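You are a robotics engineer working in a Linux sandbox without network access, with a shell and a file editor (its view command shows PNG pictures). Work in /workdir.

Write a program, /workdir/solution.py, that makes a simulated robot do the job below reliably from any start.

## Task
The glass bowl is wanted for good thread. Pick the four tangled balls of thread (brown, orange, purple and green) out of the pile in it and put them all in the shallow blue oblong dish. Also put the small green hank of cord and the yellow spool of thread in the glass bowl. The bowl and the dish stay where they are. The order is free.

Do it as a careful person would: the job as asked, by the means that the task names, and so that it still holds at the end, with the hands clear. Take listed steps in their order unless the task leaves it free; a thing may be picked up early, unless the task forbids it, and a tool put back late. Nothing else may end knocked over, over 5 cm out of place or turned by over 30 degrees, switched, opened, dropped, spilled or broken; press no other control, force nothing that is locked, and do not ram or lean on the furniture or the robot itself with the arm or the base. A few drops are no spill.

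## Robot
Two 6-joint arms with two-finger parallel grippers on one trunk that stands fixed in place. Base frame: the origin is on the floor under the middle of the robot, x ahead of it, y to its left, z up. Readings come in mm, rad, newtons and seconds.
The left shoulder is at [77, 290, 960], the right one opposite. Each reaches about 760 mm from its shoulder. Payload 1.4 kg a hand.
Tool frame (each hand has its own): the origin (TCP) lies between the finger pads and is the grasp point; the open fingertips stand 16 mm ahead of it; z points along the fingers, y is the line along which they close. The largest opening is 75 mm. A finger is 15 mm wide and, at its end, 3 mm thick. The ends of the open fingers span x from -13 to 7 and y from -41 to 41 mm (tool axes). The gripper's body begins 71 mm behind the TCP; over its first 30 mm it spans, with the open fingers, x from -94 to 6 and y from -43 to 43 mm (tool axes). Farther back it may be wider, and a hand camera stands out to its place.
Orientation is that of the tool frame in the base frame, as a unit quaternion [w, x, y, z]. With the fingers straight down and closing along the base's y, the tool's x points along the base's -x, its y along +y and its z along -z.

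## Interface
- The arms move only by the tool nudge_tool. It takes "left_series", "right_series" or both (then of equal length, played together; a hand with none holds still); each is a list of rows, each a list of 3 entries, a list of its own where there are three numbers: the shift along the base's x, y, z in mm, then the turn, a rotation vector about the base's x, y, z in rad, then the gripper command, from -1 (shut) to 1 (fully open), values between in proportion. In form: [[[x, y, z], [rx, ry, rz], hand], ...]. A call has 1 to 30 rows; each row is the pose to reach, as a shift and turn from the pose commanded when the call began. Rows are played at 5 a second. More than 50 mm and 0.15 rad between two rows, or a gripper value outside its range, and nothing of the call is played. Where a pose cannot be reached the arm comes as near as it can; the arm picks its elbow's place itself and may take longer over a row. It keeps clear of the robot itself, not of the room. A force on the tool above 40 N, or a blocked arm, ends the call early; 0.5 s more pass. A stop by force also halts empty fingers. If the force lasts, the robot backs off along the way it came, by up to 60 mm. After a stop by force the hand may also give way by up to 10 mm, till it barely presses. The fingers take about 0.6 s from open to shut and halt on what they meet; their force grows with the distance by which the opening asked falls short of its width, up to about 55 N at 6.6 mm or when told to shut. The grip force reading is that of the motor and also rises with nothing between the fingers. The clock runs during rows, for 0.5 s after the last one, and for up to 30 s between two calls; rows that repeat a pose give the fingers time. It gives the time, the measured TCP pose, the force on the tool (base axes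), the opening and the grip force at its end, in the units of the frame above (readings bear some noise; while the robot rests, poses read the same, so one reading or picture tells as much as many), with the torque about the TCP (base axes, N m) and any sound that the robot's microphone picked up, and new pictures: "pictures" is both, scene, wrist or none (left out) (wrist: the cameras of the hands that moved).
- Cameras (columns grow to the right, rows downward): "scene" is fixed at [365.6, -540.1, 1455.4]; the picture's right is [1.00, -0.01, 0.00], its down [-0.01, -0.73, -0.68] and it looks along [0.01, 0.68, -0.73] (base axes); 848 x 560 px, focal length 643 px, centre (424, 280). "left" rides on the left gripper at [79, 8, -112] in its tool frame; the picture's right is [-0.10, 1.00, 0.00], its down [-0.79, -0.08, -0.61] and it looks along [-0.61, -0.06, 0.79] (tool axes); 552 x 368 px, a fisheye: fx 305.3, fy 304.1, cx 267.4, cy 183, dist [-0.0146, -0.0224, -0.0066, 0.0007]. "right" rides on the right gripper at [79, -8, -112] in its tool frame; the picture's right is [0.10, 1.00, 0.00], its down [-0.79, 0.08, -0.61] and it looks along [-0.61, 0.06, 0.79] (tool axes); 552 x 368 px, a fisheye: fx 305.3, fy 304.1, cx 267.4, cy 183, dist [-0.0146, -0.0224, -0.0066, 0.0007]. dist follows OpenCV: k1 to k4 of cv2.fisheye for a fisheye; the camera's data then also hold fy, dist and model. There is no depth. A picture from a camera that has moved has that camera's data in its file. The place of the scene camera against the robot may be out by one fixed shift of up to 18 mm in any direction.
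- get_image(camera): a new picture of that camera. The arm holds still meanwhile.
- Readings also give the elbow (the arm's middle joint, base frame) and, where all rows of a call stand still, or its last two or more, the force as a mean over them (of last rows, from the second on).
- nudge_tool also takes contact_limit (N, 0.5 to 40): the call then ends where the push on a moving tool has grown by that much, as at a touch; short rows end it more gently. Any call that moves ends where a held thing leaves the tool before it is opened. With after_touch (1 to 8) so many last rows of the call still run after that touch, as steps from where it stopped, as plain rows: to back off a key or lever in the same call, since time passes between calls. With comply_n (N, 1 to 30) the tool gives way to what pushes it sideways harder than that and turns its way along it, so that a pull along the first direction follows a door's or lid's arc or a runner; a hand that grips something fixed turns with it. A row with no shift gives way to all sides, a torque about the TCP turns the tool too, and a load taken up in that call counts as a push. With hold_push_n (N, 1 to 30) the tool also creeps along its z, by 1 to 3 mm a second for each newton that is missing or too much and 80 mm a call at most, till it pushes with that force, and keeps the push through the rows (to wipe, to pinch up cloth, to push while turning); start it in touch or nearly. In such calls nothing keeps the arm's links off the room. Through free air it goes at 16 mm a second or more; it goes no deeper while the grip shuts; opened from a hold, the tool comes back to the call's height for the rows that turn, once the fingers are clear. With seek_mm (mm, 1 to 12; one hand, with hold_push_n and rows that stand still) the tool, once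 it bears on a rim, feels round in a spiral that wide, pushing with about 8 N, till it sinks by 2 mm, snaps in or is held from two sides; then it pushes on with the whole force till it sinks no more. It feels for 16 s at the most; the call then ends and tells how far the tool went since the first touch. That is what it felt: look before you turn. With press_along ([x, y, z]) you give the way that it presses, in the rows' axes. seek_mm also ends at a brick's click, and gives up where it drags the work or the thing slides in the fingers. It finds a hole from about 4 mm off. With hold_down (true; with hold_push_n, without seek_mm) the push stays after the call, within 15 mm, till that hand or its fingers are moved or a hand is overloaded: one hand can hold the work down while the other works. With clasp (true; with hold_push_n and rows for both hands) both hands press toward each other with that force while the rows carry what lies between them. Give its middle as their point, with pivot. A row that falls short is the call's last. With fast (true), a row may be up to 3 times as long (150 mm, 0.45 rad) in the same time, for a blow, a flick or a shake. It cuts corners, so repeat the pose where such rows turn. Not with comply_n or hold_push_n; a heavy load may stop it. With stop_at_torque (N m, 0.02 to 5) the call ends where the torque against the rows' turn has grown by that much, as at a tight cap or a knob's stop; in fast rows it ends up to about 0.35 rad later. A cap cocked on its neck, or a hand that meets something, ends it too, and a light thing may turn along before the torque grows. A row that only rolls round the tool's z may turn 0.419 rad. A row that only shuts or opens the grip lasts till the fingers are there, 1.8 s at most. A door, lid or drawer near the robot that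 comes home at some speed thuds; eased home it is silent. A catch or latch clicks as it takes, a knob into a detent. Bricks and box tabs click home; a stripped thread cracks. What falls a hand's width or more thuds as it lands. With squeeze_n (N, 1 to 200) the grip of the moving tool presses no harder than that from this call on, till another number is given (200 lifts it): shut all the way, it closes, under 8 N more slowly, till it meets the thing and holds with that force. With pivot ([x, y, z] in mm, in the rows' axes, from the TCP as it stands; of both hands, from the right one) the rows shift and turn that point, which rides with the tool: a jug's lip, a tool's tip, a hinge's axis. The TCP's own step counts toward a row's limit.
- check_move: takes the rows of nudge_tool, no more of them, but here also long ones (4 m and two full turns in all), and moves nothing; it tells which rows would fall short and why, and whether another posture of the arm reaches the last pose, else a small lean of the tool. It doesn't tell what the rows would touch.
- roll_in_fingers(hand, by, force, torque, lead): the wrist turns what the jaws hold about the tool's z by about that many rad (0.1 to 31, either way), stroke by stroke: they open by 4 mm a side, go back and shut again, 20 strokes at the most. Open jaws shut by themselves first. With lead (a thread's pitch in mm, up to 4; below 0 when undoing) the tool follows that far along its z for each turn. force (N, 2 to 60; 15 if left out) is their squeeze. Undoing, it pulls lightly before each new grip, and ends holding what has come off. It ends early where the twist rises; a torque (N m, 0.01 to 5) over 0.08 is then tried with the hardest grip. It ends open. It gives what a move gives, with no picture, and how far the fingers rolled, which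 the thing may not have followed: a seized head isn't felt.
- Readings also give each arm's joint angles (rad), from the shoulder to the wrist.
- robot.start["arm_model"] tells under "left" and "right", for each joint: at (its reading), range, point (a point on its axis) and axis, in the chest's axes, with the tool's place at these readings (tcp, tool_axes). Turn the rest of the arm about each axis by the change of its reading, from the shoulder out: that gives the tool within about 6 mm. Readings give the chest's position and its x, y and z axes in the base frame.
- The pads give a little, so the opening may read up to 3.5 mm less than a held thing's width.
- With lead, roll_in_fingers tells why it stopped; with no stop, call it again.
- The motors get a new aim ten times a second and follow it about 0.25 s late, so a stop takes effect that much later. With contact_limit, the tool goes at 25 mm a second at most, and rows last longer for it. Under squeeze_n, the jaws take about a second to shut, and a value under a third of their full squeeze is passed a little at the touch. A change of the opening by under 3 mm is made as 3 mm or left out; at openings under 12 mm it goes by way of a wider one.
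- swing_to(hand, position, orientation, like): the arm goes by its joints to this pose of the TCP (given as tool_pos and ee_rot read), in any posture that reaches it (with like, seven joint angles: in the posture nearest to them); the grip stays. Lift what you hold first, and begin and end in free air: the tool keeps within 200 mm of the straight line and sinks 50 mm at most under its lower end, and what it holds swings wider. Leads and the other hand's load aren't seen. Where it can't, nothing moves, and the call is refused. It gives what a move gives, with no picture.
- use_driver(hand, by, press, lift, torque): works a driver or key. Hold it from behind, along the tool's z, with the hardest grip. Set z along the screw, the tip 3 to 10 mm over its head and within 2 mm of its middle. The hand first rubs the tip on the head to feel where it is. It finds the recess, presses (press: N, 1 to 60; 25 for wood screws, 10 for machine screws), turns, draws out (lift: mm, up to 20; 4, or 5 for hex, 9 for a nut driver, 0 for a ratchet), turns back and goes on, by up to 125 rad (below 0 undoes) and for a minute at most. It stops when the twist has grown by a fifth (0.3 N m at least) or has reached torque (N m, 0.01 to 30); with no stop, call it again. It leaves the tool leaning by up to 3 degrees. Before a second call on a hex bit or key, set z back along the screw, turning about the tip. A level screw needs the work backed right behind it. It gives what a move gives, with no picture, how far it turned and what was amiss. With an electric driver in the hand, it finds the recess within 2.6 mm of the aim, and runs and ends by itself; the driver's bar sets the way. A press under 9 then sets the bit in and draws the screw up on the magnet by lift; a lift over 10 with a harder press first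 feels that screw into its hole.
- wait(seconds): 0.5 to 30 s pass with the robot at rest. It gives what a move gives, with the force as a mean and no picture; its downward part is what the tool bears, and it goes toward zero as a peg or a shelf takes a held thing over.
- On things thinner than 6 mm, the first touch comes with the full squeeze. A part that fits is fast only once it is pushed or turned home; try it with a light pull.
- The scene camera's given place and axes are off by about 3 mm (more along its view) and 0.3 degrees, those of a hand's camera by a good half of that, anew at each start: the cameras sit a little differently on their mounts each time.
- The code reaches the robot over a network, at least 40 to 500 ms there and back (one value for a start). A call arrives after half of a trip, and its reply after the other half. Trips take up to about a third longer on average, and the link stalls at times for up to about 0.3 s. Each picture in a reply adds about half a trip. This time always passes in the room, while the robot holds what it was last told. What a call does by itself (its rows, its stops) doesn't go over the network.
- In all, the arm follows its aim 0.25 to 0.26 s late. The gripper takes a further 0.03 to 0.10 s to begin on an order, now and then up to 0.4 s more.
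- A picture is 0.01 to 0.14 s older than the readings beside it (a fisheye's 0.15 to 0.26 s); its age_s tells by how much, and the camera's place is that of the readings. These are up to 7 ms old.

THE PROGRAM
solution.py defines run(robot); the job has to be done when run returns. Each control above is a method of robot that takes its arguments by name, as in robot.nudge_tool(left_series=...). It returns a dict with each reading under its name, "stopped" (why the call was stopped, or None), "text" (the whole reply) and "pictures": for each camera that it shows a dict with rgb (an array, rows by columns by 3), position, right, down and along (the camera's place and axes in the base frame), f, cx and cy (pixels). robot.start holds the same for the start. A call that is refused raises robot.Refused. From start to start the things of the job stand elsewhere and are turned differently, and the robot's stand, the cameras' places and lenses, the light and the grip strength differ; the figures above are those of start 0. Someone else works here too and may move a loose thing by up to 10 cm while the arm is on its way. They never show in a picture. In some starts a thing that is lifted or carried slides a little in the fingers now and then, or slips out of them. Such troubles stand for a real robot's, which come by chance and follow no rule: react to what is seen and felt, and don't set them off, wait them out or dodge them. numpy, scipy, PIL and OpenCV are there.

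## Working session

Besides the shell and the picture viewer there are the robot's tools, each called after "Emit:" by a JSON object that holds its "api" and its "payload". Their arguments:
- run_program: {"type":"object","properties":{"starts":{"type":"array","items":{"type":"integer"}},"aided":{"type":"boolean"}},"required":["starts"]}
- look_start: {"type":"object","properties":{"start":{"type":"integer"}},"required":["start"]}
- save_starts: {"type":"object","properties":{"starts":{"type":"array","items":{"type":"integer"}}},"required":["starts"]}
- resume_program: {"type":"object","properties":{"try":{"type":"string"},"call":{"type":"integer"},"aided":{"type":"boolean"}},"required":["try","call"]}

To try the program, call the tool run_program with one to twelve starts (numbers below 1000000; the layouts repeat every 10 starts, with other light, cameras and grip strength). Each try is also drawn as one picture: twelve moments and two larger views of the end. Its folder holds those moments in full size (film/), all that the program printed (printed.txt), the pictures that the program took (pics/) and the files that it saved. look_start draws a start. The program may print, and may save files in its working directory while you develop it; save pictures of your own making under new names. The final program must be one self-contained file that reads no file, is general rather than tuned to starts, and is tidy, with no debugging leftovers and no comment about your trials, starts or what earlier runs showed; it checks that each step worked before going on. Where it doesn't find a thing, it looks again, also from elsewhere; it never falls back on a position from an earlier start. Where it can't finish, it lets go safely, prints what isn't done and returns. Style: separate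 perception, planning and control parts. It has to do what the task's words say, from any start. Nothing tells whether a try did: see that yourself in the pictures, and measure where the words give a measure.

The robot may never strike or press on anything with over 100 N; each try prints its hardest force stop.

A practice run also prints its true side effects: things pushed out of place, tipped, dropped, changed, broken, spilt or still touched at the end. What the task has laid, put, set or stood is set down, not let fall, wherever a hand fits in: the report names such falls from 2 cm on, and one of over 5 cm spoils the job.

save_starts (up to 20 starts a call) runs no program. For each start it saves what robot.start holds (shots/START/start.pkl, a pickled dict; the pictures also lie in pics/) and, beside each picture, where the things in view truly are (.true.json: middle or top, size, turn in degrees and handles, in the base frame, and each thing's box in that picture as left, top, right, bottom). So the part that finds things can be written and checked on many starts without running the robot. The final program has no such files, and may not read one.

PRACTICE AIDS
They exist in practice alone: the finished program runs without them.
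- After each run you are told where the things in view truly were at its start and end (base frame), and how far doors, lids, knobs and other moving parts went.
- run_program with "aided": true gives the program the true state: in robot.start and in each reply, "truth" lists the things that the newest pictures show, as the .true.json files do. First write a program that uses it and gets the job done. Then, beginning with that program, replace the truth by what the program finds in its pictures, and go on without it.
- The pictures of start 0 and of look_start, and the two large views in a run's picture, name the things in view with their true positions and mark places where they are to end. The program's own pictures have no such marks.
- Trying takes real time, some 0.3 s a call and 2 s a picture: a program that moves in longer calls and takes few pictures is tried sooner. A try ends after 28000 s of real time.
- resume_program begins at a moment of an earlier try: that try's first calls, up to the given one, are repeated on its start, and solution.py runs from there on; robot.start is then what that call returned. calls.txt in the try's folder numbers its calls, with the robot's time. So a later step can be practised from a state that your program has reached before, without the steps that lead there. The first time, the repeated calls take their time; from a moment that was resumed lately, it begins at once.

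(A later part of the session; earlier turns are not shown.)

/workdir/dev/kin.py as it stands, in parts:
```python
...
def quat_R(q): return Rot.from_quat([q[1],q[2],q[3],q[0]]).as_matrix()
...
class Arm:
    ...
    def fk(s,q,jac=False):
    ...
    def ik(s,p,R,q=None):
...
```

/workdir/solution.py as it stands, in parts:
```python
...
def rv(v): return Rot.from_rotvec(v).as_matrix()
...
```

View /workdir/dev/w.png

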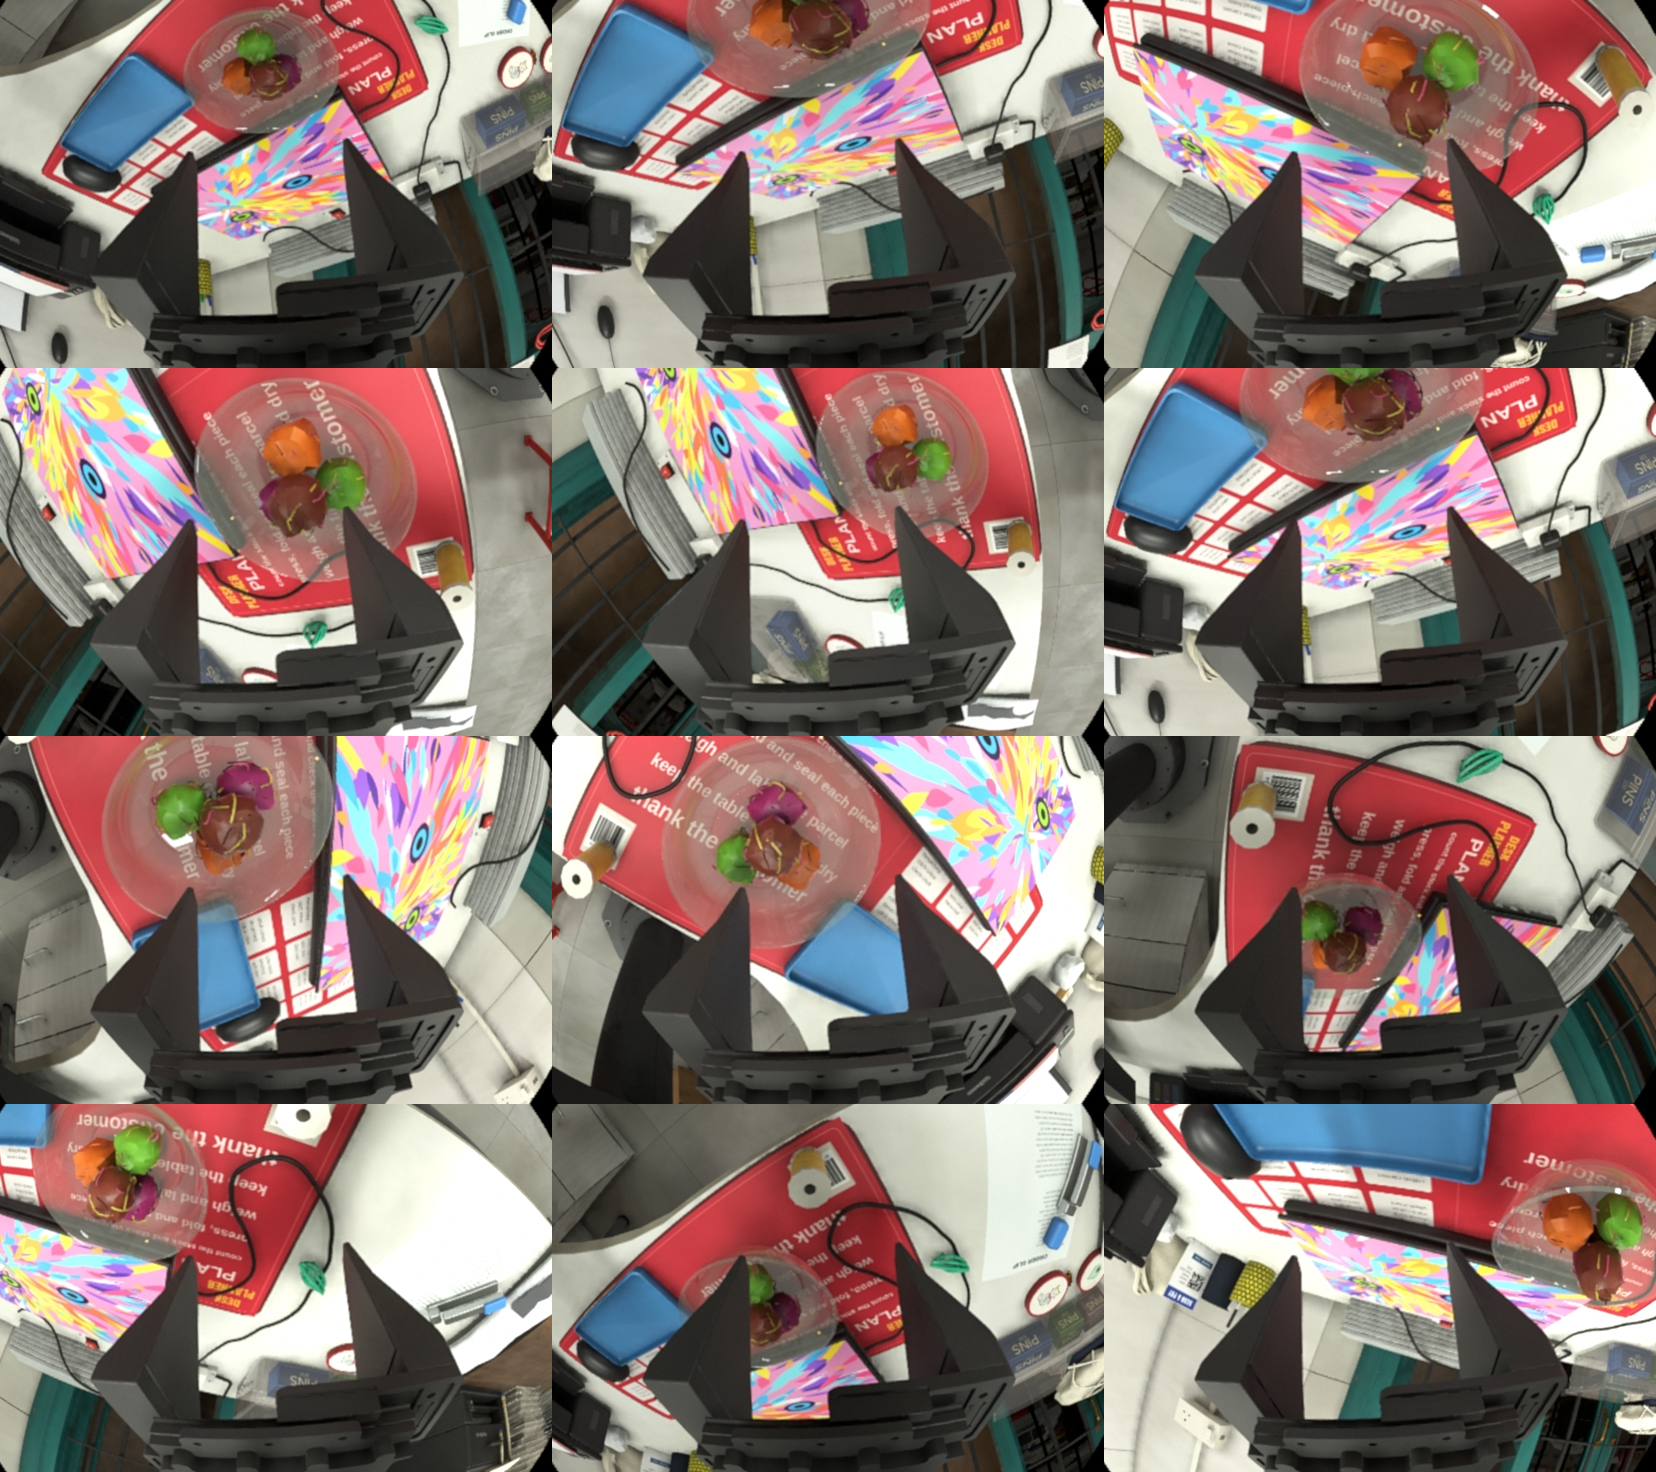

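```bash
cd /workdir; cat > dev/cam.py <<'E'
import numpy as np,cv2
class Cam:
    def __init__(s,p):
        s.rgb=p['rgb']; s.c=np.array(p['position'],float)
        R=np.array([p['right'],p['down'],p['along']],float).T
        u,_,v=np.linalg.svd(R); s.R=u@v
        s.f=np.array([p['f'],p.get('fy',p['f'])]); s.pp=np.array([p['cx'],p['cy']])
        s.fish=p.get('model')=='fisheye'; s.k=np.array(p.get('dist',[0,0,0,0]),float)
    def project(s,P):
        X=(np.asarray(P,float)-s.c)@s.R
        if not s.fish: return X[...,:2]/np.maximum(X[...,2:],1e-3)*s.f+s.pp
        r=np.hypot(X[...,0],X[...,1])+1e-9; t=np.minimum(np.arctan2(r,X[...,2]),1.35); t2=t*t
        td=t*(1+t2*(s.k[0]+t2*(s.k[1]+t2*(s.k[2]+t2*s.k[3]))))
        return X[...,:2]*(td/r)[...,None]*s.f+s.pp
    def rays(s,uv):
        m=(np.asarray(uv,float)-s.pp)/s.f
        if s.fish:
            td=np.linalg.norm(m,axis=-1)+1e-12; t=td.copy()
            for _ in range(10):
                t2=t*t; t=np.minimum(td/(1+t2*(s.k[0]+t2*(s.k[1]+t2*(s.k[2]+t2*s.k[3])))),1.35)
            d=np.concatenate([m*(np.sin(t)/td)[...,None],np.cos(t)[...,None]],-1)
        else:
            d=np.concatenate([m,np.ones(m.shape[:-1]+(1,))],-1); d/=np.linalg.norm(d,axis=-1,keepdims=True)
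        return d@s.R.T
    def hit(s,uv,z):
        d=s.rays(uv); return s.c+d*((z-s.c[2])/d[...,2])[...,None]
    def ortho(s,z,x0,x1,y0,y1,res=1.,img=None):
        X,Y=np.meshgrid(np.arange(x0,x1,res),np.arange(y0,y1,res),indexing='ij')
        uv=s.project(np.stack([X,Y,np.full_like(X,z)],-1)).astype(np.float32)
        return cv2.remap(s.rgb if img is None else img,uv[...,0],uv[...,1],cv2.INTER_LINEAR)
E
cat > dev/t1.py <<'E'
import pickle,sys; sys.path.insert(0,'dev')
from cam import *
log=pickle.load(open('runs/002_start0/log.pkl','rb'))
ims=[Cam(log[0]['pictures']['scene']).ortho(742,350.,750.,-300.,300.,1.25)]
print(log[2]['pictures'].keys(), log[2]['truth'].keys() if isinstance(log[2]['truth'],dict) else log[2]['truth'][:2])
for i in (2,6,8,10,14,16,20,28,34,36,40):
    for k in('left','right'):
        if k in log[i]['pictures']: ims.append(Cam(log[i]['pictures'][k]).ortho(742,350.,750.,-300.,300.,1.25))
for im in ims:
    im[::40]=255; im[:,::40]=255
cv2.imwrite('dev/w.png',np.vstack([np.hstack(ims[k:k+3]) for k in range(0,12,3)])[...,::-1])
E
python3 dev/t1.py
```

```text
dict_keys(['scene', 'left']) [{'name': 'thread tangle', 'centre': [521.0, 54.0, 798.0], 'size': [33.0, 36.0, 36.0], 'yaw': -93.0, 'tilt': 13, 'foot_top_z': [776.0, 820.0]}, {'name': 'washing tablet dish', 'centre': [470.0, -139.0, 750.0], 'size': [200.0, 100.0, 15.0], 'yaw': -90.0, 'tilt': 0, 'foot_top_z': [742.0, 757.0]}]
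```

View /workdir/dev/w.png

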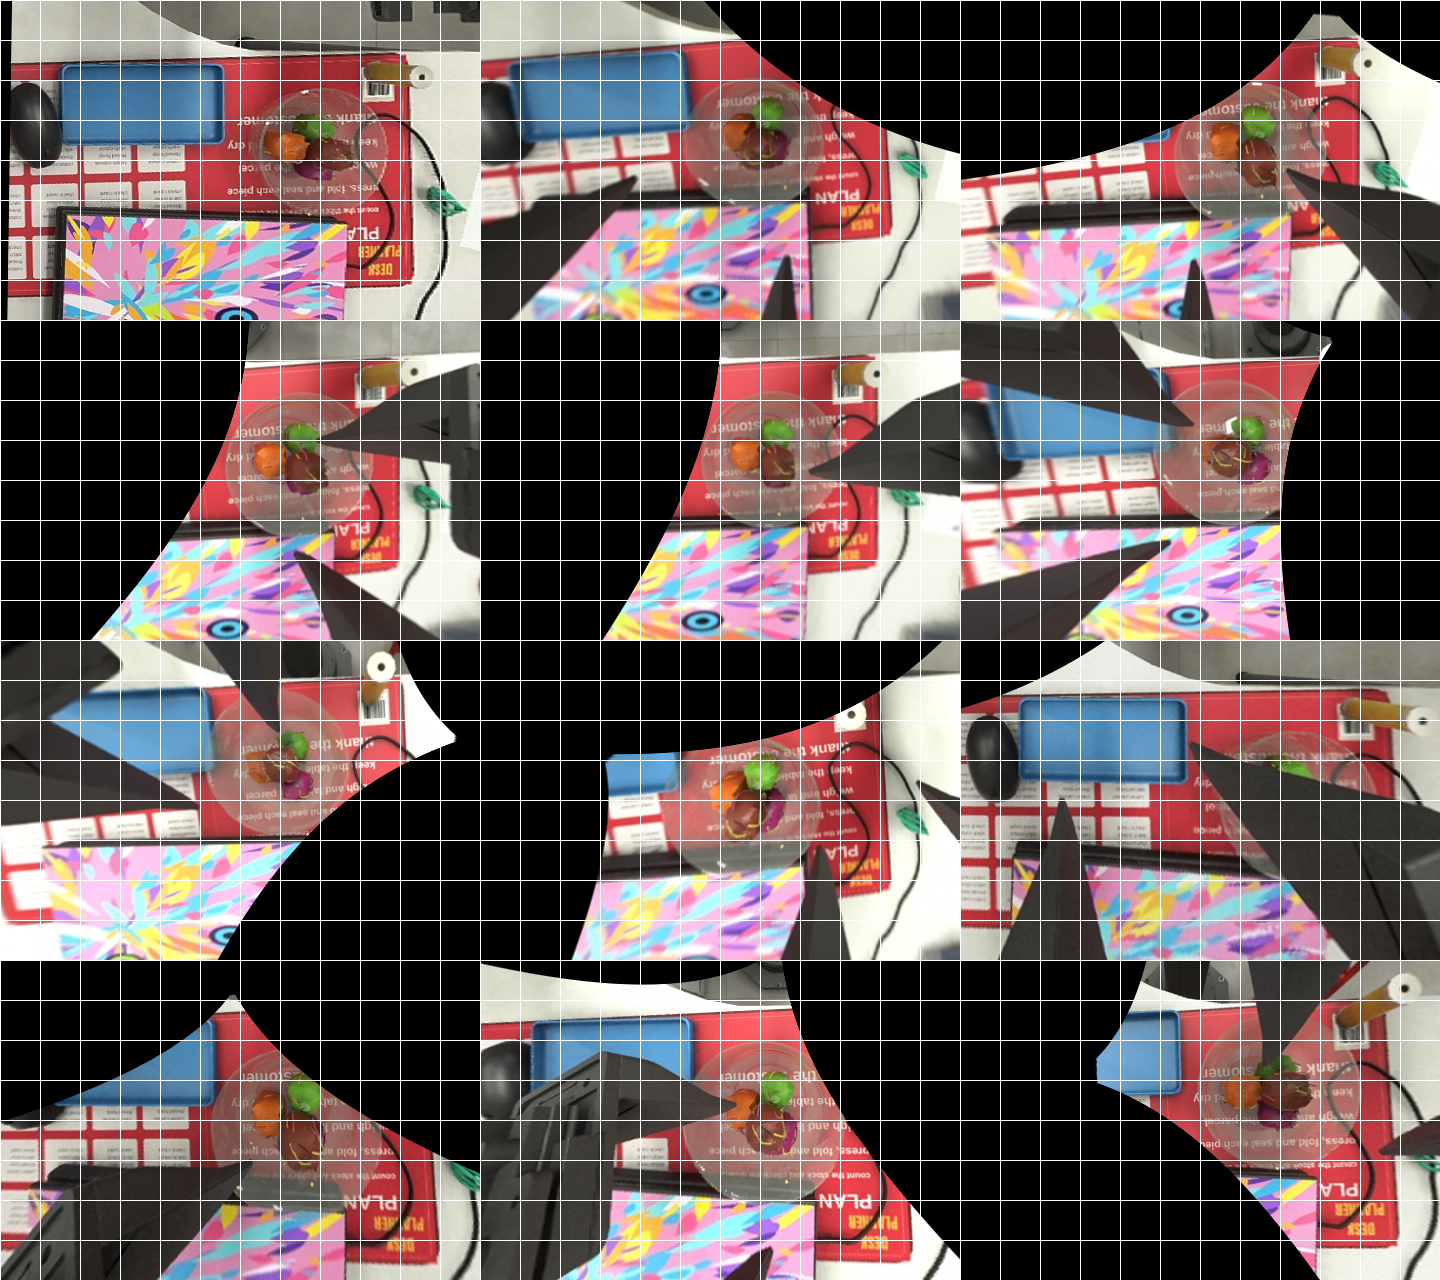

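```bash
cd /workdir; cat > dev/t2.py <<'E'
import pickle,sys,time; sys.path.insert(0,'dev')
from cam import *; from kin import *
from scipy.optimize import least_squares
import copy
def ortho_patch(cam,img,c,half,res):
    a=np.arange(-half,half+1)*res
    P=np.stack(np.broadcast_arrays(c[0]+a[:,None],c[1]+a[None,:],c[2]),-1)
    uv=cam.project(P).astype(np.float32)
    return cv2.remap(img,uv[...,0],uv[...,1],cv2.INTER_LINEAR)
def gray(c): 
    f=c.rgb.astype(np.float32); return 0.15*f[...,0]+0.55*f[...,1]+0.3*f[...,2]
def peak(m):
    i,j=np.unravel_index(np.argmax(m),m.shape)
    if not(0<i<m.shape[0]-1 and 0<j<m.shape[1]-1): return None,0
    di=0.5*(m[i-1,j]-m[i+1,j])/(m[i-1,j]-2*m[i,j]+m[i+1,j]-1e-9); dj=0.5*(m[i,j-1]-m[i,j+1])/(m[i,j-1]-2*m[i,j]+m[i,j+1]-1e-9)
    return np.array([i+di-(m.shape[0]-1)/2,j+dj-(m.shape[1]-1)/2]),m[i,j]
def moved(cam,tcp,x):
    c=copy.copy(cam); D=rv(x[3:]); c.c=tcp+x[:3]+D@(cam.c-tcp); c.R=D@cam.R; return c
def matmask(o):
    h=cv2.cvtColor(o,cv2.COLOR_RGB2HSV)
    red=(((h[...,0]>168)|(h[...,0]<5))&(h[...,1]>70)).astype(np.uint8)
    col=((h[...,0]>8)&(h[...,0]<165)&(h[...,1]>90)&(h[...,2]>60)).astype(np.float32)
    return (cv2.blur(red.astype(np.float32),(25,25))>0.12)&(cv2.blur(col,(25,25))<0.04)
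def landmarks(sc,z):
    o=sc.ortho(z,330.,760.,-450.,400.,1.5); g=sc.ortho(z,330.,760.,-450.,400.,1.5,gray(sc))
    pts=cv2.goodFeaturesToTrack(cv2.GaussianBlur(g,(0,0),1),400,0.02,8,mask=matmask(o).astype(np.uint8),blockSize=11)[:,0]
    return np.c_[330+1.5*pts[:,1],-450+1.5*pts[:,0],np.full(len(pts),z)]
def match(cam,g,sc,gs,L,half,search,res):
    uv=cam.project(L); ok=(uv[:,0]>10)&(uv[:,0]<542)&(uv[:,1]>10)&(uv[:,1]<320)
    out=[]
    for i in np.flatnonzero(ok):
        t=ortho_patch(sc,gs,L[i],half,res); w=ortho_patch(cam,g,L[i],half+search,res)
        d,s=peak(cv2.matchTemplate(cv2.GaussianBlur(w,(0,0),.8),cv2.GaussianBlur(t,(0,0),.8),cv2.TM_CCOEFF_NORMED))
        if s>0.6: out.append((i,*cam.project(L[i]+np.r_[d*res,0]),s))
    return np.array(out)
def localise(cam0,tcp,sc,L):
    g=gray(cam0); gs=gray(sc); x=np.zeros(6); rng=np.random.default_rng(0)
    sig=np.array([12,12,12,.06,.06,.06])
    for it,(half,search,res,tol) in enumerate([(10,20,2.,3.),(10,5,1.5,1.5),(12,3,1.,1.)]):
        M=match(moved(cam0,tcp,x),g,sc,gs,L,half,search,res); P=L[M[:,0].astype(int)]; uv=M[:,1:3]
        f=lambda x:(moved(cam0,tcp,x).project(P)-uv)
        if it==0:
            r0=f(x); J=np.stack([(f(x+np.eye(6)[k]*sig[k]*.01)-r0)/.01 for k in range(6)],-1)
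            best=(-1,)
            for _ in range(600):
                s=rng.choice(len(P),3,replace=False); A=J[s].reshape(-1,6)/2; b=r0[s].ravel()/2
                y=-np.linalg.solve(A.T@A+np.eye(6),A.T@b)
                sc_=np.exp(-0.5*(np.linalg.norm(f(y*sig),axis=1)/4)**2).sum()-0.2*y@y
                if sc_>best[0]: best=(sc_,y*sig)
            x=best[1]
        x=least_squares(lambda x:np.r_[f(x).ravel()/tol,x/sig],x,loss='cauchy',x_scale=sig).x
        e=np.linalg.norm(f(x),axis=1)
    return x,(e<1.5).sum(),len(e),np.median(e)
if __name__=='__main__':
    log=pickle.load(open(sys.argv[1]+'/log.pkl','rb'))
    sc=Cam(log[0]['pictures']['scene']); L=landmarks(sc,742.); print(len(L))
    np.set_printoptions(precision=1,suppress=True,linewidth=200)
    for i,r in enumerate(log):
        for k in('left','right'):
            if k in r.get('pictures',{}):
                cam=Cam(r['pictures'][k]); tcp=np.array(r[k+'_tool_pos']); t=time.time()
                x,n,N,e=localise(cam,tcp,sc,L)
                R=quat_R(r[k+'_ee_rot'])
                print(i,k,tcp,'dp',x[:3],'dr',np.degrees(x[3:]),'tool',np.degrees(R.T@x[3:]),n,N,round(e,2),round(time.time()-t,1),np.round(r[k+'_joint angles'],1))
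E
python3 dev/t2.py runs/002_start0
```

```text
96
0 left [301.7 140.8 984.8] dp [-0.4 -2.6  3.9] dr [-1.4 -1.6 -0.2] tool [ 1.4 -1.6  0.2] 4 5 0.25 0.2 [0.5 0.2 0.  1.6 1.4 1.6 0.5]
0 right [264.3 -70.4 985.4] dp [13.4  0.5 -2.3] dr [-3.5 -0.4 -0. ] tool [ 3.5 -0.4 -0. ] 28 28 0.4 0.2 [0.7 0.2 0.  1.5 1.4 1.6 0.7]
2 left [461.4  88.7 940.1] dp [21.7 14.1 -7. ] dr [-2.6 -0.4 -2.6] tool [ 2.8 -1.6  1.9] 8 9 0.7 0.2 [0.5 0.6 0.  1.1 1.1 1.6 0. ]
4 left [519.5  49.7 876.2] dp [ 9.9  0.6 12.1] dr [ 2.3 -3.2 -1.6] tool [-2.3 -1.7  3.2] 11 12 0.56 0.1 [ 0.5  0.7  0.   1.3  0.6  1.6 -0. ]
6 left [519.6  50.  851.3] dp [ 3.1 -0.6  6. ] dr [ 2.2 -5.  -2.8] tool [ 1.3 -4.3  4.1] 35 35 0.31 0.1 [0.4 0.8 0.  1.2 0.8 1.5 1. ]
8 left [518.7  50.2 851.1] dp [ 2.9 -1.8  5.1] dr [ 2.3 -4.6 -3.1] tool [ 3.5 -2.7  4.1] 24 25 0.3 0.1 [0.4 0.8 0.  1.2 0.8 1.5 1.7]
10 left [519.6  50.3 918. ] dp [ 2.6 -2.   7.7] dr [ 2.5 -4.6 -2.4] tool [ 3.4 -2.4  4.1] 30 30 0.36 0.1 [0.4 0.6 0.  1.4 0.7 1.5 1.7]
12 left [521.1  49.5 869.6] dp [10.1  0.8  8.4] dr [ 1.8 -3.9 -2.2] tool [-2.2 -2.6  3.5] 11 12 0.51 0.2 [ 0.5  0.8  0.   1.1  0.8  1.6 -0. ]
14 left [516.7  51.9 848.1] dp [ 7.4 -1.   9.8] dr [ 1.  -5.4 -2.7] tool [-4.9 -0.1  3.6] 29 29 0.27 0.2 [ 0.6  0.8  0.   1.2  0.8  1.6 -1. ]
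16 left [518.8  51.3 852.7] dp [ 6.9 -2.8 12.2] dr [ 1.1 -5.4 -3. ] tool [-3.7  3.4  3.8] 31 32 0.28 0.2 [ 0.6  0.8  0.   1.2  0.8  1.6 -1.7]
18 left [489.8 170.8 859.1] dp [7.9 0.5 5.1] dr [ 1.7 -5.4 -3.6] tool [-5.1 -1.5  4.1] 38 41 0.35 0.2 [ 0.4  0.7  0.   1.3  0.9  1.6 -0.7]
20 left [489.3 170.4 857.3] dp [4.2 3.1 3.1] dr [ 2.4 -4.6 -3.6] tool [ 0.5 -4.7  4.2] 28 31 0.44 0.1 [0.2 0.7 0.  1.3 0.9 1.6 0.7]
22 left [440.8 160.6 871. ] dp [ 5.3 -4.4  1.8] dr [ 3.7 -5.4 -1.6] tool [-5.4 -3.8  1.6] 9 17 1.27 0.2 [ 0.3  0.7  0.   1.2  1.2  1.6 -0. ]
24 left [481.9 -69.7 847.1] dp [3.9 0.7 7.7] dr [ 1.4 -5.5 -1.4] tool [ 0.2 -4.4  3.8] 25 27 0.29 0.2 [0.7 0.8 0.  1.3 0.4 1.5 0.7]
26 left [298.9 250.2 984. ] dp [5.8 1.  0.5] dr [ 0.3 -4.2 -0.9] tool [-1.1 -4.   0.9] 2 3 1.02 0.2 [0.2 0.1 0.  1.7 1.3 1.6 0. ]
28 right [ 439.9 -138.9  920. ] dp [10.7  4.8  0.2] dr [-2.8  0.9  0.1] tool [ 2.2  1.9 -0.1] 42 42 0.22 0.2 [ 0.4  0.8  0.   1.   1.4  1.6 -0. ]
30 right [ 470.3 -139.4  829.3] dp [10.4  5.4  0.7] dr [-2.8  1.2  0.2] tool [ 2.2  2.1 -0.2] 33 36 0.33 0.2 [0.4 1.  0.  1.  1.2 1.6 0. ]
32 right [ 470.4 -138.1  810.4] dp [ 7.7  4.  -3.6] dr [-2.8  1.7  0.2] tool [ 3.1 -1.  -0.2] 24 28 0.34 0.2 [0.3 0.9 0.  1.3 1.  1.6 1.1]
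34 right [521.7  49.9 870.1] dp [11.4  0.3 -9.4] dr [-3.1  1.5 -1.3] tool [ 3.6 -0.9  0.2] 38 39 0.24 0.2 [0.6 0.8 0.  1.3 0.4 1.5 1.2]
36 right [516.4  49.5 861.9] dp [ 9.6  2.5 -9.7] dr [-3.4  1.4 -1.2] tool [ 2.8 -2.7  0.1] 21 23 0.49 0.2 [0.6 0.8 0.  1.3 0.5 1.5 1.7]
38 right [520.5  49.9 867.7] dp [  6.7  -4.9 -16.6] dr [ 0.2  0.5 -3.3] tool [1.8 0.3 2.8] 10 10 0.6 0.1 [ 0.6  0.8  0.   1.2  0.4  1.6 -0. ]
40 right [520.3  50.1 870.4] dp [12.4  0.2 -6.5] dr [-3.   1.1 -0.9] tool [-2.8  1.9 -0.1] 33 34 0.37 0.1 [ 0.7  0.8  0.   1.2  0.6  1.6 -1.5]
42 right [ 468.6 -139.9  847.4] dp [9.5 4.3 0.1] dr [-2.8  1.5 -0.1] tool [-0.3  3.2 -0.3] 34 34 0.24 0.2 [ 0.4  0.7  0.   1.4  0.9  1.6 -0.7]
44 right [ 299.2 -250.   985.6] dp [ 8.9  4.6 -3.6] dr [-2.1  0.8  0.1] tool [ 1.9  1.1 -0.1] 34 35 0.26 0.2 [0.2 0.1 0.  1.7 1.3 1.6 0. ]
```

```bash
cd /workdir; cat > dev/t3.py <<'E'
import pickle,sys; sys.path.insert(0,'dev')
from kin import *
np.set_printoptions(precision=2,suppress=True,linewidth=200)
log=pickle.load(open('runs/002_start0/log.pkl','rb'))
for side in('left','right'):
    a=Arm(log[0],side); p=np.array(log[0][side+'_tool_pos']); R=quat_R(log[0][side+'_ee_rot']); qc=a.at.copy()
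    for prev,r in zip(log,log[1:]):
        if r['target'][0]!=side: continue
        p=p+r['target'][1]-prev[side+'_tool_pos']; R=r['target'][2]@quat_R(prev[side+'_ee_rot']).T@R
        q2,e=a.ik(p,R,r[side+'_joint angles']); q=np.array(r[side+'_joint angles'])
        qr,_=a.ik(np.array(r[side+'_tool_pos']),quat_R(r[side+'_ee_rot']),q)
        k=[0,1,3,4,5,6]
        print(side[0],'dcmd',np.degrees(q2-qc)[k].round(1),'read-cmd',np.degrees(qr-q2)[k],'fk',(a.fk(q)[0]-r[side+'_tool_pos']).round(1),(r[side+'_tool_pos']-p).round(0)); qc=q2
E
python3 dev/t3.py | head -34
```

```text
l dcmd [ -1.7  24.9 -26.  -14.5  -0.5 -29.2] read-cmd [ 0.15 -0.36  0.04  0.39  0.45  0.5 ] fk [-0.2  0.4 -0.5] [-2.  1.  2.]
l dcmd [-0.1  0.4 -0.1 -0.4 -0.5 -0.5] read-cmd [ 0.14 -0.5  -0.17  0.17  0.27  0.53] fk [-0.   0.  -0.2] [-0. -1.  4.]
l dcmd [  0.8   4.2  10.  -28.7   0.2  -0. ] read-cmd [-0.15 -0.68 -0.56  0.38 -0.15  0.69] fk [-0.3 -0.6 -0.3] [ 2. -1.  9.]
l dcmd [ 0.3  0.1  0.7 -0.4  0.5 -0.2] read-cmd [-0.11 -0.61 -0.3   0.14 -0.22  0.62] fk [-0.1  0.4 -0.1] [ 2. -1.  7.]
l dcmd [-4.8  6.7 -6.9 10.  -2.3 55.6] read-cmd [ 0.21 -0.55 -0.46  0.    0.34 -0.33] fk [-1.1 -0.1 -1.3] [ 2. -2.  7.]
l dcmd [-0.  -0.1  0.1  0.4  0.2  1.2] read-cmd [ 0.15 -0.53 -0.08 -0.41  0.06 -0.47] fk [-0.5 -0.1 -0.4] [ 2. -2.  5.]
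l dcmd [-0.9 -2.   4.   2.7 -0.2 39.1] read-cmd [ 0.18  0.94 -0.13  0.24  0.24 -0.41] fk [ 0.1  0.3 -0.5] [-3.  0. -8.]
l dcmd [ 0.2 -1.2 -0.5 -0.1  0.5  0.1] read-cmd [ 0.08  1.02  0.14  0.23 -0.2  -0.39] fk [-0.1 -0.3  0.2] [ -4.   0. -10.]
l dcmd [ -0.2 -11.7   8.   -6.6  -0.6   0. ] read-cmd [ 0.16  0.93 -0.67  0.39  0.01 -0.02] fk [-0.1 -0.3  0.4] [ 0. -2. -5.]
l dcmd [-0.1 -0.2  1.2 -0.3 -0.2 -0.4] read-cmd [ 0.26  0.73 -0.37  0.25  0.36  0.27] fk [ 0.1  0.5 -0.2] [-0. -1. -5.]
l dcmd [  5.4  13.4 -16.4   3.8   1.6 -95.4] read-cmd [-0.25 -0.82  0.31  0.03 -0.41  0.32] fk [-0.   0.4 -0.3] [0. 1. 5.]
l dcmd [ 0.6  0.8  0.9 -1.5  1.2  0.1] read-cmd [-0.31 -0.78 -0.08  0.19 -0.6   0.23] fk [ 0.3 -0.1  0.3] [1. 0. 7.]
l dcmd [  4.6   0.7   3.6   0.3   2.1 -55.6] read-cmd [-0.21 -0.32 -0.07 -0.3  -0.36  0.13] fk [-0.3  0.6 -0.8] [ 2. -0.  3.]
l dcmd [-0.2  0.1 -1.4  1.9 -0.6 -0. ] read-cmd [-0.03 -0.39  1.12 -0.79  0.14  0.08] fk [-0.3  0.1 -0.2] [-1.  2. -2.]
l dcmd [  0.6  -1.6   2.6   3.5  -0.6 -39.1] read-cmd [-0.06  1.06 -0.42 -0.14  0.2   0.55] fk [-0.1  0.3  0.1] [ 1.  1. -7.]
l dcmd [ 0.  -1.5  1.6 -0.8 -0.1 -0.5] read-cmd [-0.12  0.86 -0.05 -0.04  0.16  0.4 ] fk [-0.2  0.1 -0.2] [-0.  2. -7.]
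l dcmd [-12.6  -4.8   4.3   5.4   0.1  54.3] read-cmd [ 0.1   1.11 -0.48  0.01  0.23 -0.3 ] fk [-0.5  0.3 -0.2] [ 1. -0. -6.]
l dcmd [-0.6 -0.4  0.8 -0.4 -0.8  0.4] read-cmd [ 0.09  0.97 -0.47  0.17  0.43 -0.34] fk [ 0.3 -0.3  0.2] [ 0.  1. -5.]
l dcmd [-7.5  0.2 -0.   0.  -0.5 82.6] read-cmd [ 0.08  0.94 -0.26  0.26  0.08 -0.13] fk [ 0.  -0.2  0.3] [-2. -0. -6.]
l dcmd [-0.4  0.  -0.1 -0.3 -0.7 -0.6] read-cmd [0.12 0.82 0.07 0.12 0.31 0.16] fk [-0.4 -0.  -0.5] [-2.  0. -7.]
l dcmd [  7.1   2.6  -6.6  14.4  -0.1 -41.7] read-cmd [-0.07 -0.56  0.58 -0.46 -0.22  0.52] fk [-0.8  0.  -0.6] [-0. -0.  1.]
l dcmd [ 0.4  0.9  0.5 -0.4  1.1 -0.1] read-cmd [-0.28 -0.88  0.37 -0.23 -0.52  0.24] fk [-0.2  0.1 -0.3] [1. 0. 4.]
l dcmd [ 17.5   3.1   5.5 -43.   -2.4  42. ] read-cmd [-0.23 -0.65  0.47 -0.12 -0.72 -0.29] fk [-0.3  0.2 -0. ] [-1.  1.  4.]
l dcmd [ 0.2 -0.3  0.6 -0.9  0.8  0.8] read-cmd [-0.2  -0.44  0.3  -0.3  -0.14 -0.22] fk [ 0.2  0.2 -0. ] [1. 1. 3.]
l dcmd [-25.8 -42.8  24.2  53.5   1.7 -41.8] read-cmd [ 0.45  0.55 -0.31 -0.55 -0.2   0.56] fk [-0.5 -0.2 -0. ] [ 3. -4. -2.]
l dcmd [-0.9 -0.6 -0.4  0.9 -0.1 -1.1] read-cmd [ 0.5   0.52  0.01 -0.59 -0.11  0.78] fk [-0.2  0.1 -0.5] [ 2. -4. -3.]
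r dcmd [-20.   30.  -30.4   0.5  -0.3 -42.8] read-cmd [ 0.09 -0.79  0.64 -0.5   0.39  0.2 ] fk [ 0.1 -0.3 -0.2] [ 0. -0.  3.]
r dcmd [-0.1  0.9 -0.9  0.7 -0.3 -0.2] read-cmd [ 0.11 -0.52  0.22 -0.12  0.34  0.  ] fk [ 0.2 -0.1  0.3] [ 0. -0.  3.]
r dcmd [ -1.5  10.3   1.9 -12.4   0.    0.2] read-cmd [ 0.23 -1.11  1.03 -0.48  0.25  0.01] fk [-0.3  0.2 -0.2] [-1.  1.  4.]
r dcmd [-0.1  0.4 -0.5  0.2  0.1 -0. ] read-cmd [ 0.16 -0.9   0.81 -0.36  0.23  0.05] fk [-0.6  0.2 -0.5] [-1.  0.  3.]
r dcmd [ -5.2  -6.6  16.7 -10.7  -0.3  64.7] read-cmd [ 0.13  1.11 -0.45  0.2   0.08 -0.23] fk [-0.2 -0.3  0. ] [-2.  0. -6.]
r dcmd [ 0.1 -1.5  0.2  0.4  0.4  0.4] read-cmd [ 0.13  1.13 -0.53  0.21 -0.17 -0.12] fk [-0.1 -0.4 -0.2] [-1.  1. -6.]
r dcmd [ 16.2  -2.3  -0.8 -31.7  -2.6   1.2] read-cmd [-0.26 -0.54  0.43  0.36  0.12  0.08] fk [-0.2 -0.5  0.1] [-0. -4.  2.]
r dcmd [ 0.4  1.5 -1.1  0.2 -0.2 -0.3] read-cmd [-0.36 -0.71  0.49  0.02  0.11  0.06] fk [-0.1 -0.  -0.3] [ 1. -4.  4.]
```

```bash
cd /workdir; cat > solution.py <<'E'
import sys,pickle
import numpy as np
from scipy.spatial.transform import Rotation as Rot
def quat_R(q): return Rot.from_quat([q[1],q[2],q[3],q[0]]).as_matrix()
def rv(v): return Rot.from_rotvec(v).as_matrix()
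def run(robot):
    log=[robot.start]; st={'r':robot.start}
    def go(side,p,R,g=1.0,pics=None):
        r=st['r']; p0=np.array(r[side+'_tool_pos']); R0=quat_R(r[side+'_ee_rot'])
        d=np.array(p)-p0; w=Rot.from_matrix(R@R0.T).as_rotvec()
        n=int(max(1,np.ceil(np.linalg.norm(d)/30),np.ceil(np.linalg.norm(w)/0.12)))
        rows=[[list(d*(i+1)/n),list(w*(i+1)/n),g] for i in range(n)]
        rows=(rows+[rows[-1]]*3)[:30]
        kw={side+'_series':rows}
        if pics: kw['pictures']=pics
        r=robot.nudge_tool(**kw); st['r']=r; r['target']=(side,np.array(p),R); log.append(r)
        print(side,np.round(p),'err',np.round(np.array(r[side+'_tool_pos'])-p,1),r['stopped'],r['t'],r[side+'_opening'])
        return r
    go('right',[250,-400,1000],np.diag([-1.,1,-1]))
    sc=robot.start['pictures']['scene']
    a=np.array(sc['along']); print(sc['position'],a)
    D=np.diag([-1.,1,-1])
    for yaw,g in ((0,1),(0,0.3),(0,-1),(-80,1),(-80,0.3),(80,1),(80,0)):
        go('left',[500,130,900],rv([0,0,np.radians(yaw)])@D,g)
        go('left',[500,130,900],rv([0,0,np.radians(yaw)])@D,g,'both')
    pickle.dump(log,open('log.pkl','wb'))
E
```

```text
(no output)
```

Emit:
{"api": "run_program", "payload": {"starts": [2]}}

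```text
start 2: the program ran to its end; ended at 22 s after 15 calls; force stops 0; side effects: none; picture: runs/003_start2/film.png
truly, at the start (base frame, mm): thread tangle middle [521.0, 54.0, 798.0], turned -93.0 degrees; washing tablet dish middle [470.0, -139.0, 750.0], turned -90.0 degrees; thread tangle middle [520.0, 26.0, 767.0], turned -90.0 degrees; thread tangle middle [541.0, 62.0, 767.0], turned -90.0 degrees; thread tangle middle [499.0, 62.0, 767.0], turned -90.0 degrees; cord hank middle [524.0, 171.0, 753.0], turned 132.0 degrees; glass bowl middle [520.0, 50.0, 768.0], turned -90.0 degrees; thread spool middle [445.0, 173.0, 770.0], turned 174.0 degrees; mouse middle [497.0, -272.0, 759.0], turned -76.0 degrees; desk mat middle [562.0, -78.0, 741.0], turned -89.0 degrees; order slip middle [563.0, 368.0, 740.0], its own corners [[474.0, 466.0, 740.0], [438.0, 323.0, 740.0], [652.0, 269.0, 740.0], [687.0, 413.0, 740.0]], 100% lying open
truly, at the end (base frame, mm): thread tangle middle [521.0, 54.0, 798.0], turned -93.0 degrees; washing tablet dish middle [470.0, -139.0, 750.0], turned -90.0 degrees; thread tangle middle [520.0, 26.0, 767.0], turned -90.0 degrees; thread tangle middle [541.0, 62.0, 767.0], turned -90.0 degrees; thread tangle middle [499.0, 62.0, 767.0], turned -90.0 degrees; cord hank middle [524.0, 171.0, 753.0], turned 132.0 degrees; glass bowl middle [520.0, 50.0, 768.0], turned -90.0 degrees; thread spool middle [445.0, 173.0, 770.0], turned 174.0 degrees; laptop cord middle [651.0, 186.0, 747.0]; newspaper middle [370.0, -610.0, 896.0], its own corners [[562.0, -486.0, 896.0], [182.0, -479.0, 896.0], [178.0, -734.0, 897.0], [558.0, -741.0, 897.0]], 100% lying open; desk mat middle [562.0, -78.0, 741.0],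 turned -89.0 degrees; scanner lid middle [374.0, -624.0, 890.0], turned to -0.0 degrees (shut 0.0, open 70.0); sheet of paper middle [405.0, -620.0, 897.0], its own corners [[565.0, -534.0, 897.0], [270.0, -498.0, 897.0], [245.0, -706.0, 896.0], [539.0, -742.0, 896.0]], 100% lying open; printer output tray middle [405.0, -471.0, 761.0], slid to 75.0 (shut 0.0, open 85.0); order slip middle [563.0, 368.0, 740.0], its own corners [[474.0, 466.0, 740.0], [438.0, 323.0, 740.0], [652.0, 269.0, 740.0], [687.0, 413.0, 740.0]], 100% lying open; chalk holder middle [622.0, 382.0, 750.0], turned -35.0 degrees
truly, parts that move: scanner lid turns from 0 (shut) to 70 (open) degrees: -0 at the start, -0 to -0 on the way, -0 at the end; printer output tray slides from 0 (shut) to 85 (open) mm: 75 at the start, 75 to 75 on the way, 75 at the end; printer power key slides from 0 (shut) to 3 (open) mm: -0 at the start, -0 to -0 on the way, -0 at the end; printer copy key slides from 0 (shut) to 3 (open) mm: -0 at the start, -0 to -0 on the way, -0 at the end
right [ 250 -400 1000] err [-0.5  0.1 -1.5] None 3.4 74.9
[1011.8  170.  1270.6] [-0.8102 -0.257  -0.5268]
left [500 130 900] err [-18.3  -0.2  16.2] None 5.7 74.9
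left [500 130 900] err [-17.9   1.   10. ] None 6.5 74.9
left [500 130 900] err [-16.    0.7   8. ] None 7.9 49.0
left [500 130 900] err [-14.8   0.7   4.1] None 8.7 49.0
left [500 130 900] err [-13.4   1.8   0.6] None 10.0 0.0
left [500 130 900] err [-11.8   1.7   2.6] None 10.7 0.0
left [500 130 900] err [-10.3   5.2   1.6] None 11.9 74.6
left [500 130 900] err [-9.9  4.7 -4.3] None 13.1 74.6
left [500 130 900] err [-1.8 -0.2 -8.3] None 15.9 48.6
left [500 130 900] err [-0.5  0.1 -0.9] None 17.3 48.6
left [500 130 900] err [-0.9 -1.7  9.2] None 19.2 74.6
left [500 130 900] err [-3.1 -1.6  5.5] None 20.2 74.6
left [500 130 900] err [-5.   0.8  0.7] None 21.2 37.8
left [500 130 900] err [-5.4  0.7  7.8] None 22.2 37.8
```

```bash
cd /workdir; cat > dev/t4.py <<'E'
import pickle,sys; sys.path.insert(0,'dev')
from cam import *; from kin import *
log=pickle.load(open('runs/003_start2/log.pkl','rb'))
ims=[]
for i in (3,7,9,13):
    r=log[i]; c=Cam(r['pictures']['scene']); p=np.array(r['left_tool_pos']); R=quat_R(r['left_ee_rot'])
    u=c.project(p+R@[0,0,-60]); ims.append(cv2.resize(cv2.getRectSubPix((255*(c.rgb/255.)**.6).astype(np.uint8),(400,300),tuple(u)),None,fx=2,fy=2,interpolation=cv2.INTER_CUBIC))
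cv2.imwrite('dev/w.png',np.vstack([np.hstack(ims[:2]),np.hstack(ims[2:])])[...,::-1])
E
python3 dev/t4.py
```

```text
(no output)
```

View /workdir/dev/w.png

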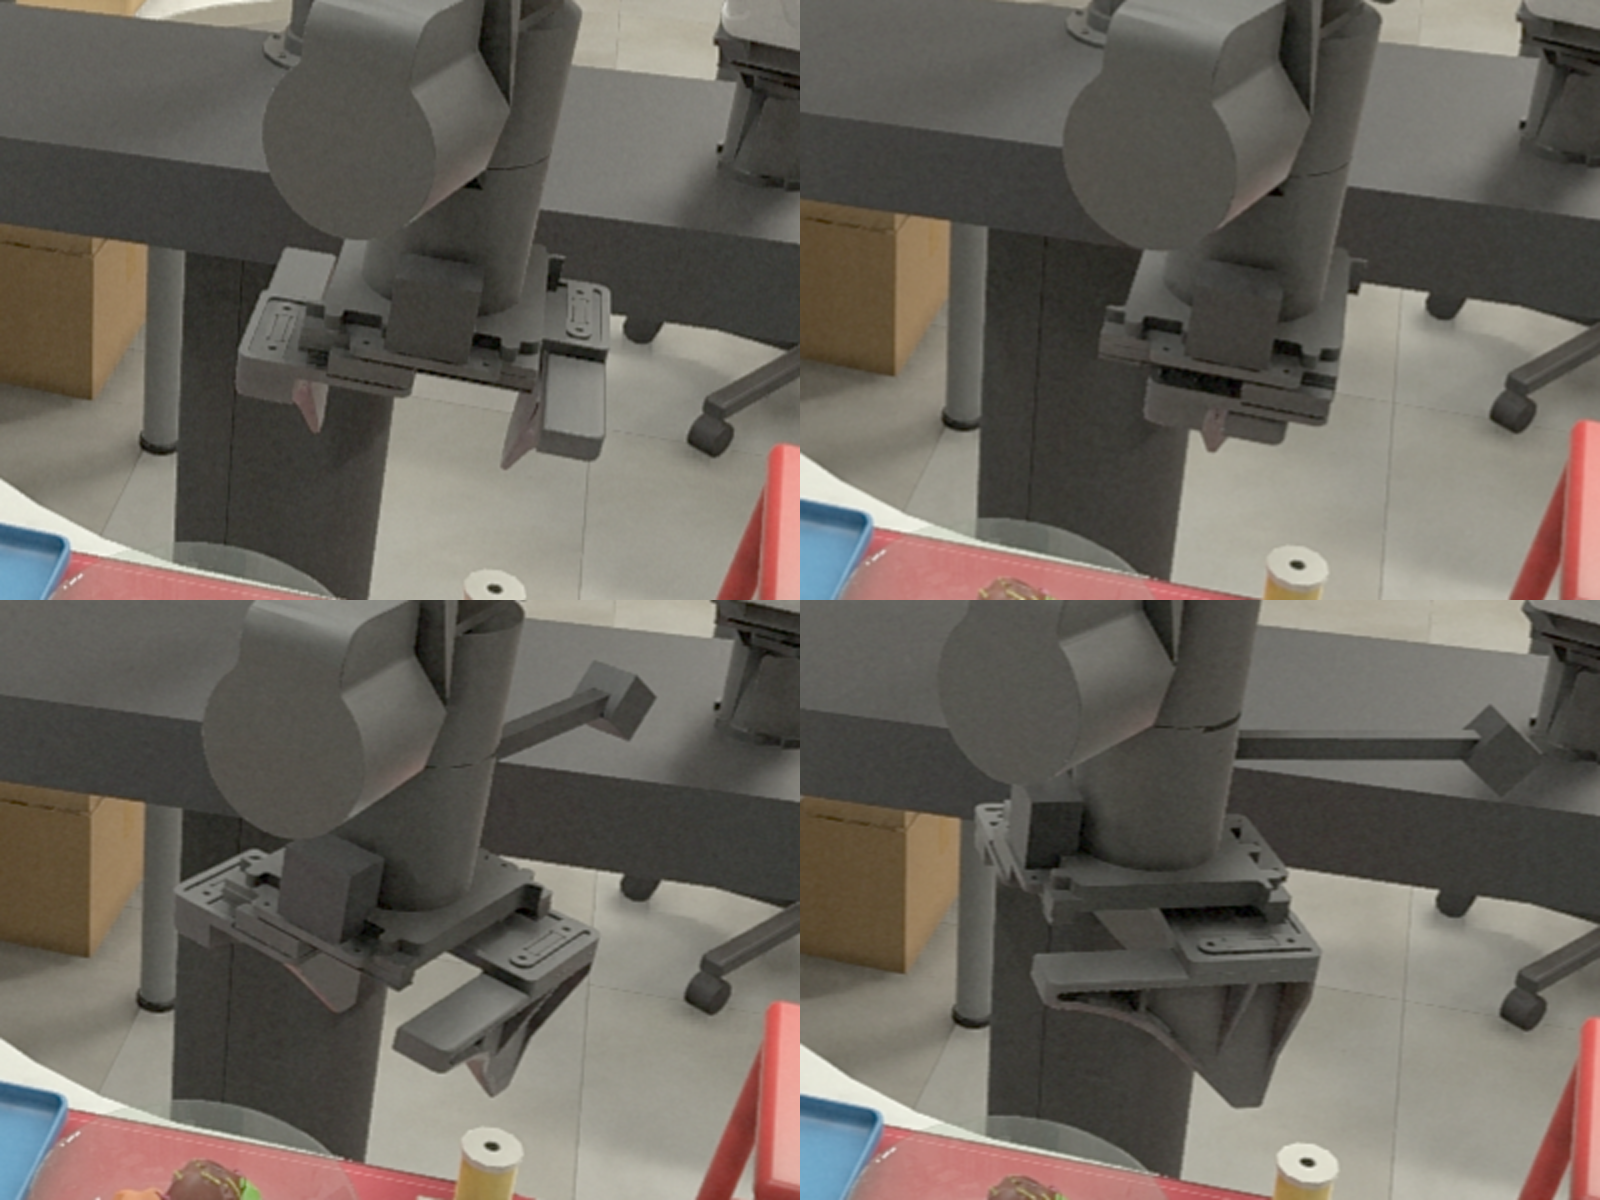

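```bash
cd /workdir; cat > dev/t4.py <<'E'
import pickle,sys; sys.path.insert(0,'dev')
from cam import *; from kin import *
log=pickle.load(open('runs/003_start2/log.pkl','rb'))
def view(i,cam,axis,val,u0,u1):
    r=log[i]; c=Cam(r['pictures'][cam]); p=np.array(r['left_tool_pos']); R=quat_R(r['left_ee_rot'])
    Z,U=np.meshgrid(np.arange(-130,30,1/3),np.arange(u0,u1,1/3),indexing='ij')
    T=np.stack([U,np.full_like(U,val),Z] if axis=='y' else [np.full_like(U,val),U,Z],-1)
    uv=c.project(p+T@R.T).astype(np.float32)
    im=cv2.remap((255*(c.rgb/255.)**.55).astype(np.uint8),uv[...,0],uv[...,1],cv2.INTER_CUBIC)
    for z in range(-120,30,20):
        cv2.line(im,(0,(z+130)*3),(im.shape[1],(z+130)*3),(255,255,0) if z else (255,0,0),1); cv2.putText(im,str(z),(0,(z+130)*3),0,.4,(0,255,255))
    for u in range(-120,120,20):
        cv2.line(im,((u-u0)*3,0),((u-u0)*3,480),(255,255,0) if u else (255,0,0),1); cv2.putText(im,str(u),((u-u0)*3,12),0,.4,(0,255,255))
    return im
r=log[13]; print((Cam(r['pictures']['scene']).c-r['left_tool_pos'])@quat_R(r['left_ee_rot']))
s=np.sign(((Cam(r['pictures']['scene']).c-r['left_tool_pos'])@quat_R(r['left_ee_rot']))[1])
a=[view(3,'left','y',-37.5,-120,50),view(13,'scene','y',s*40,-120,50),view(13,'scene','y',s*65,-120,50)]
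b=[view(3,'left','x',7,-85,85),view(5,'left','x',7,-85,85),view(7,'left','x',7,-85,85)]
cv2.imwrite('dev/w.png',np.vstack([np.hstack(a),np.hstack(b)])[...,::-1])
E
python3 dev/t4.py
```

```text
[-192.24577458  488.30184852 -353.20453974]
```

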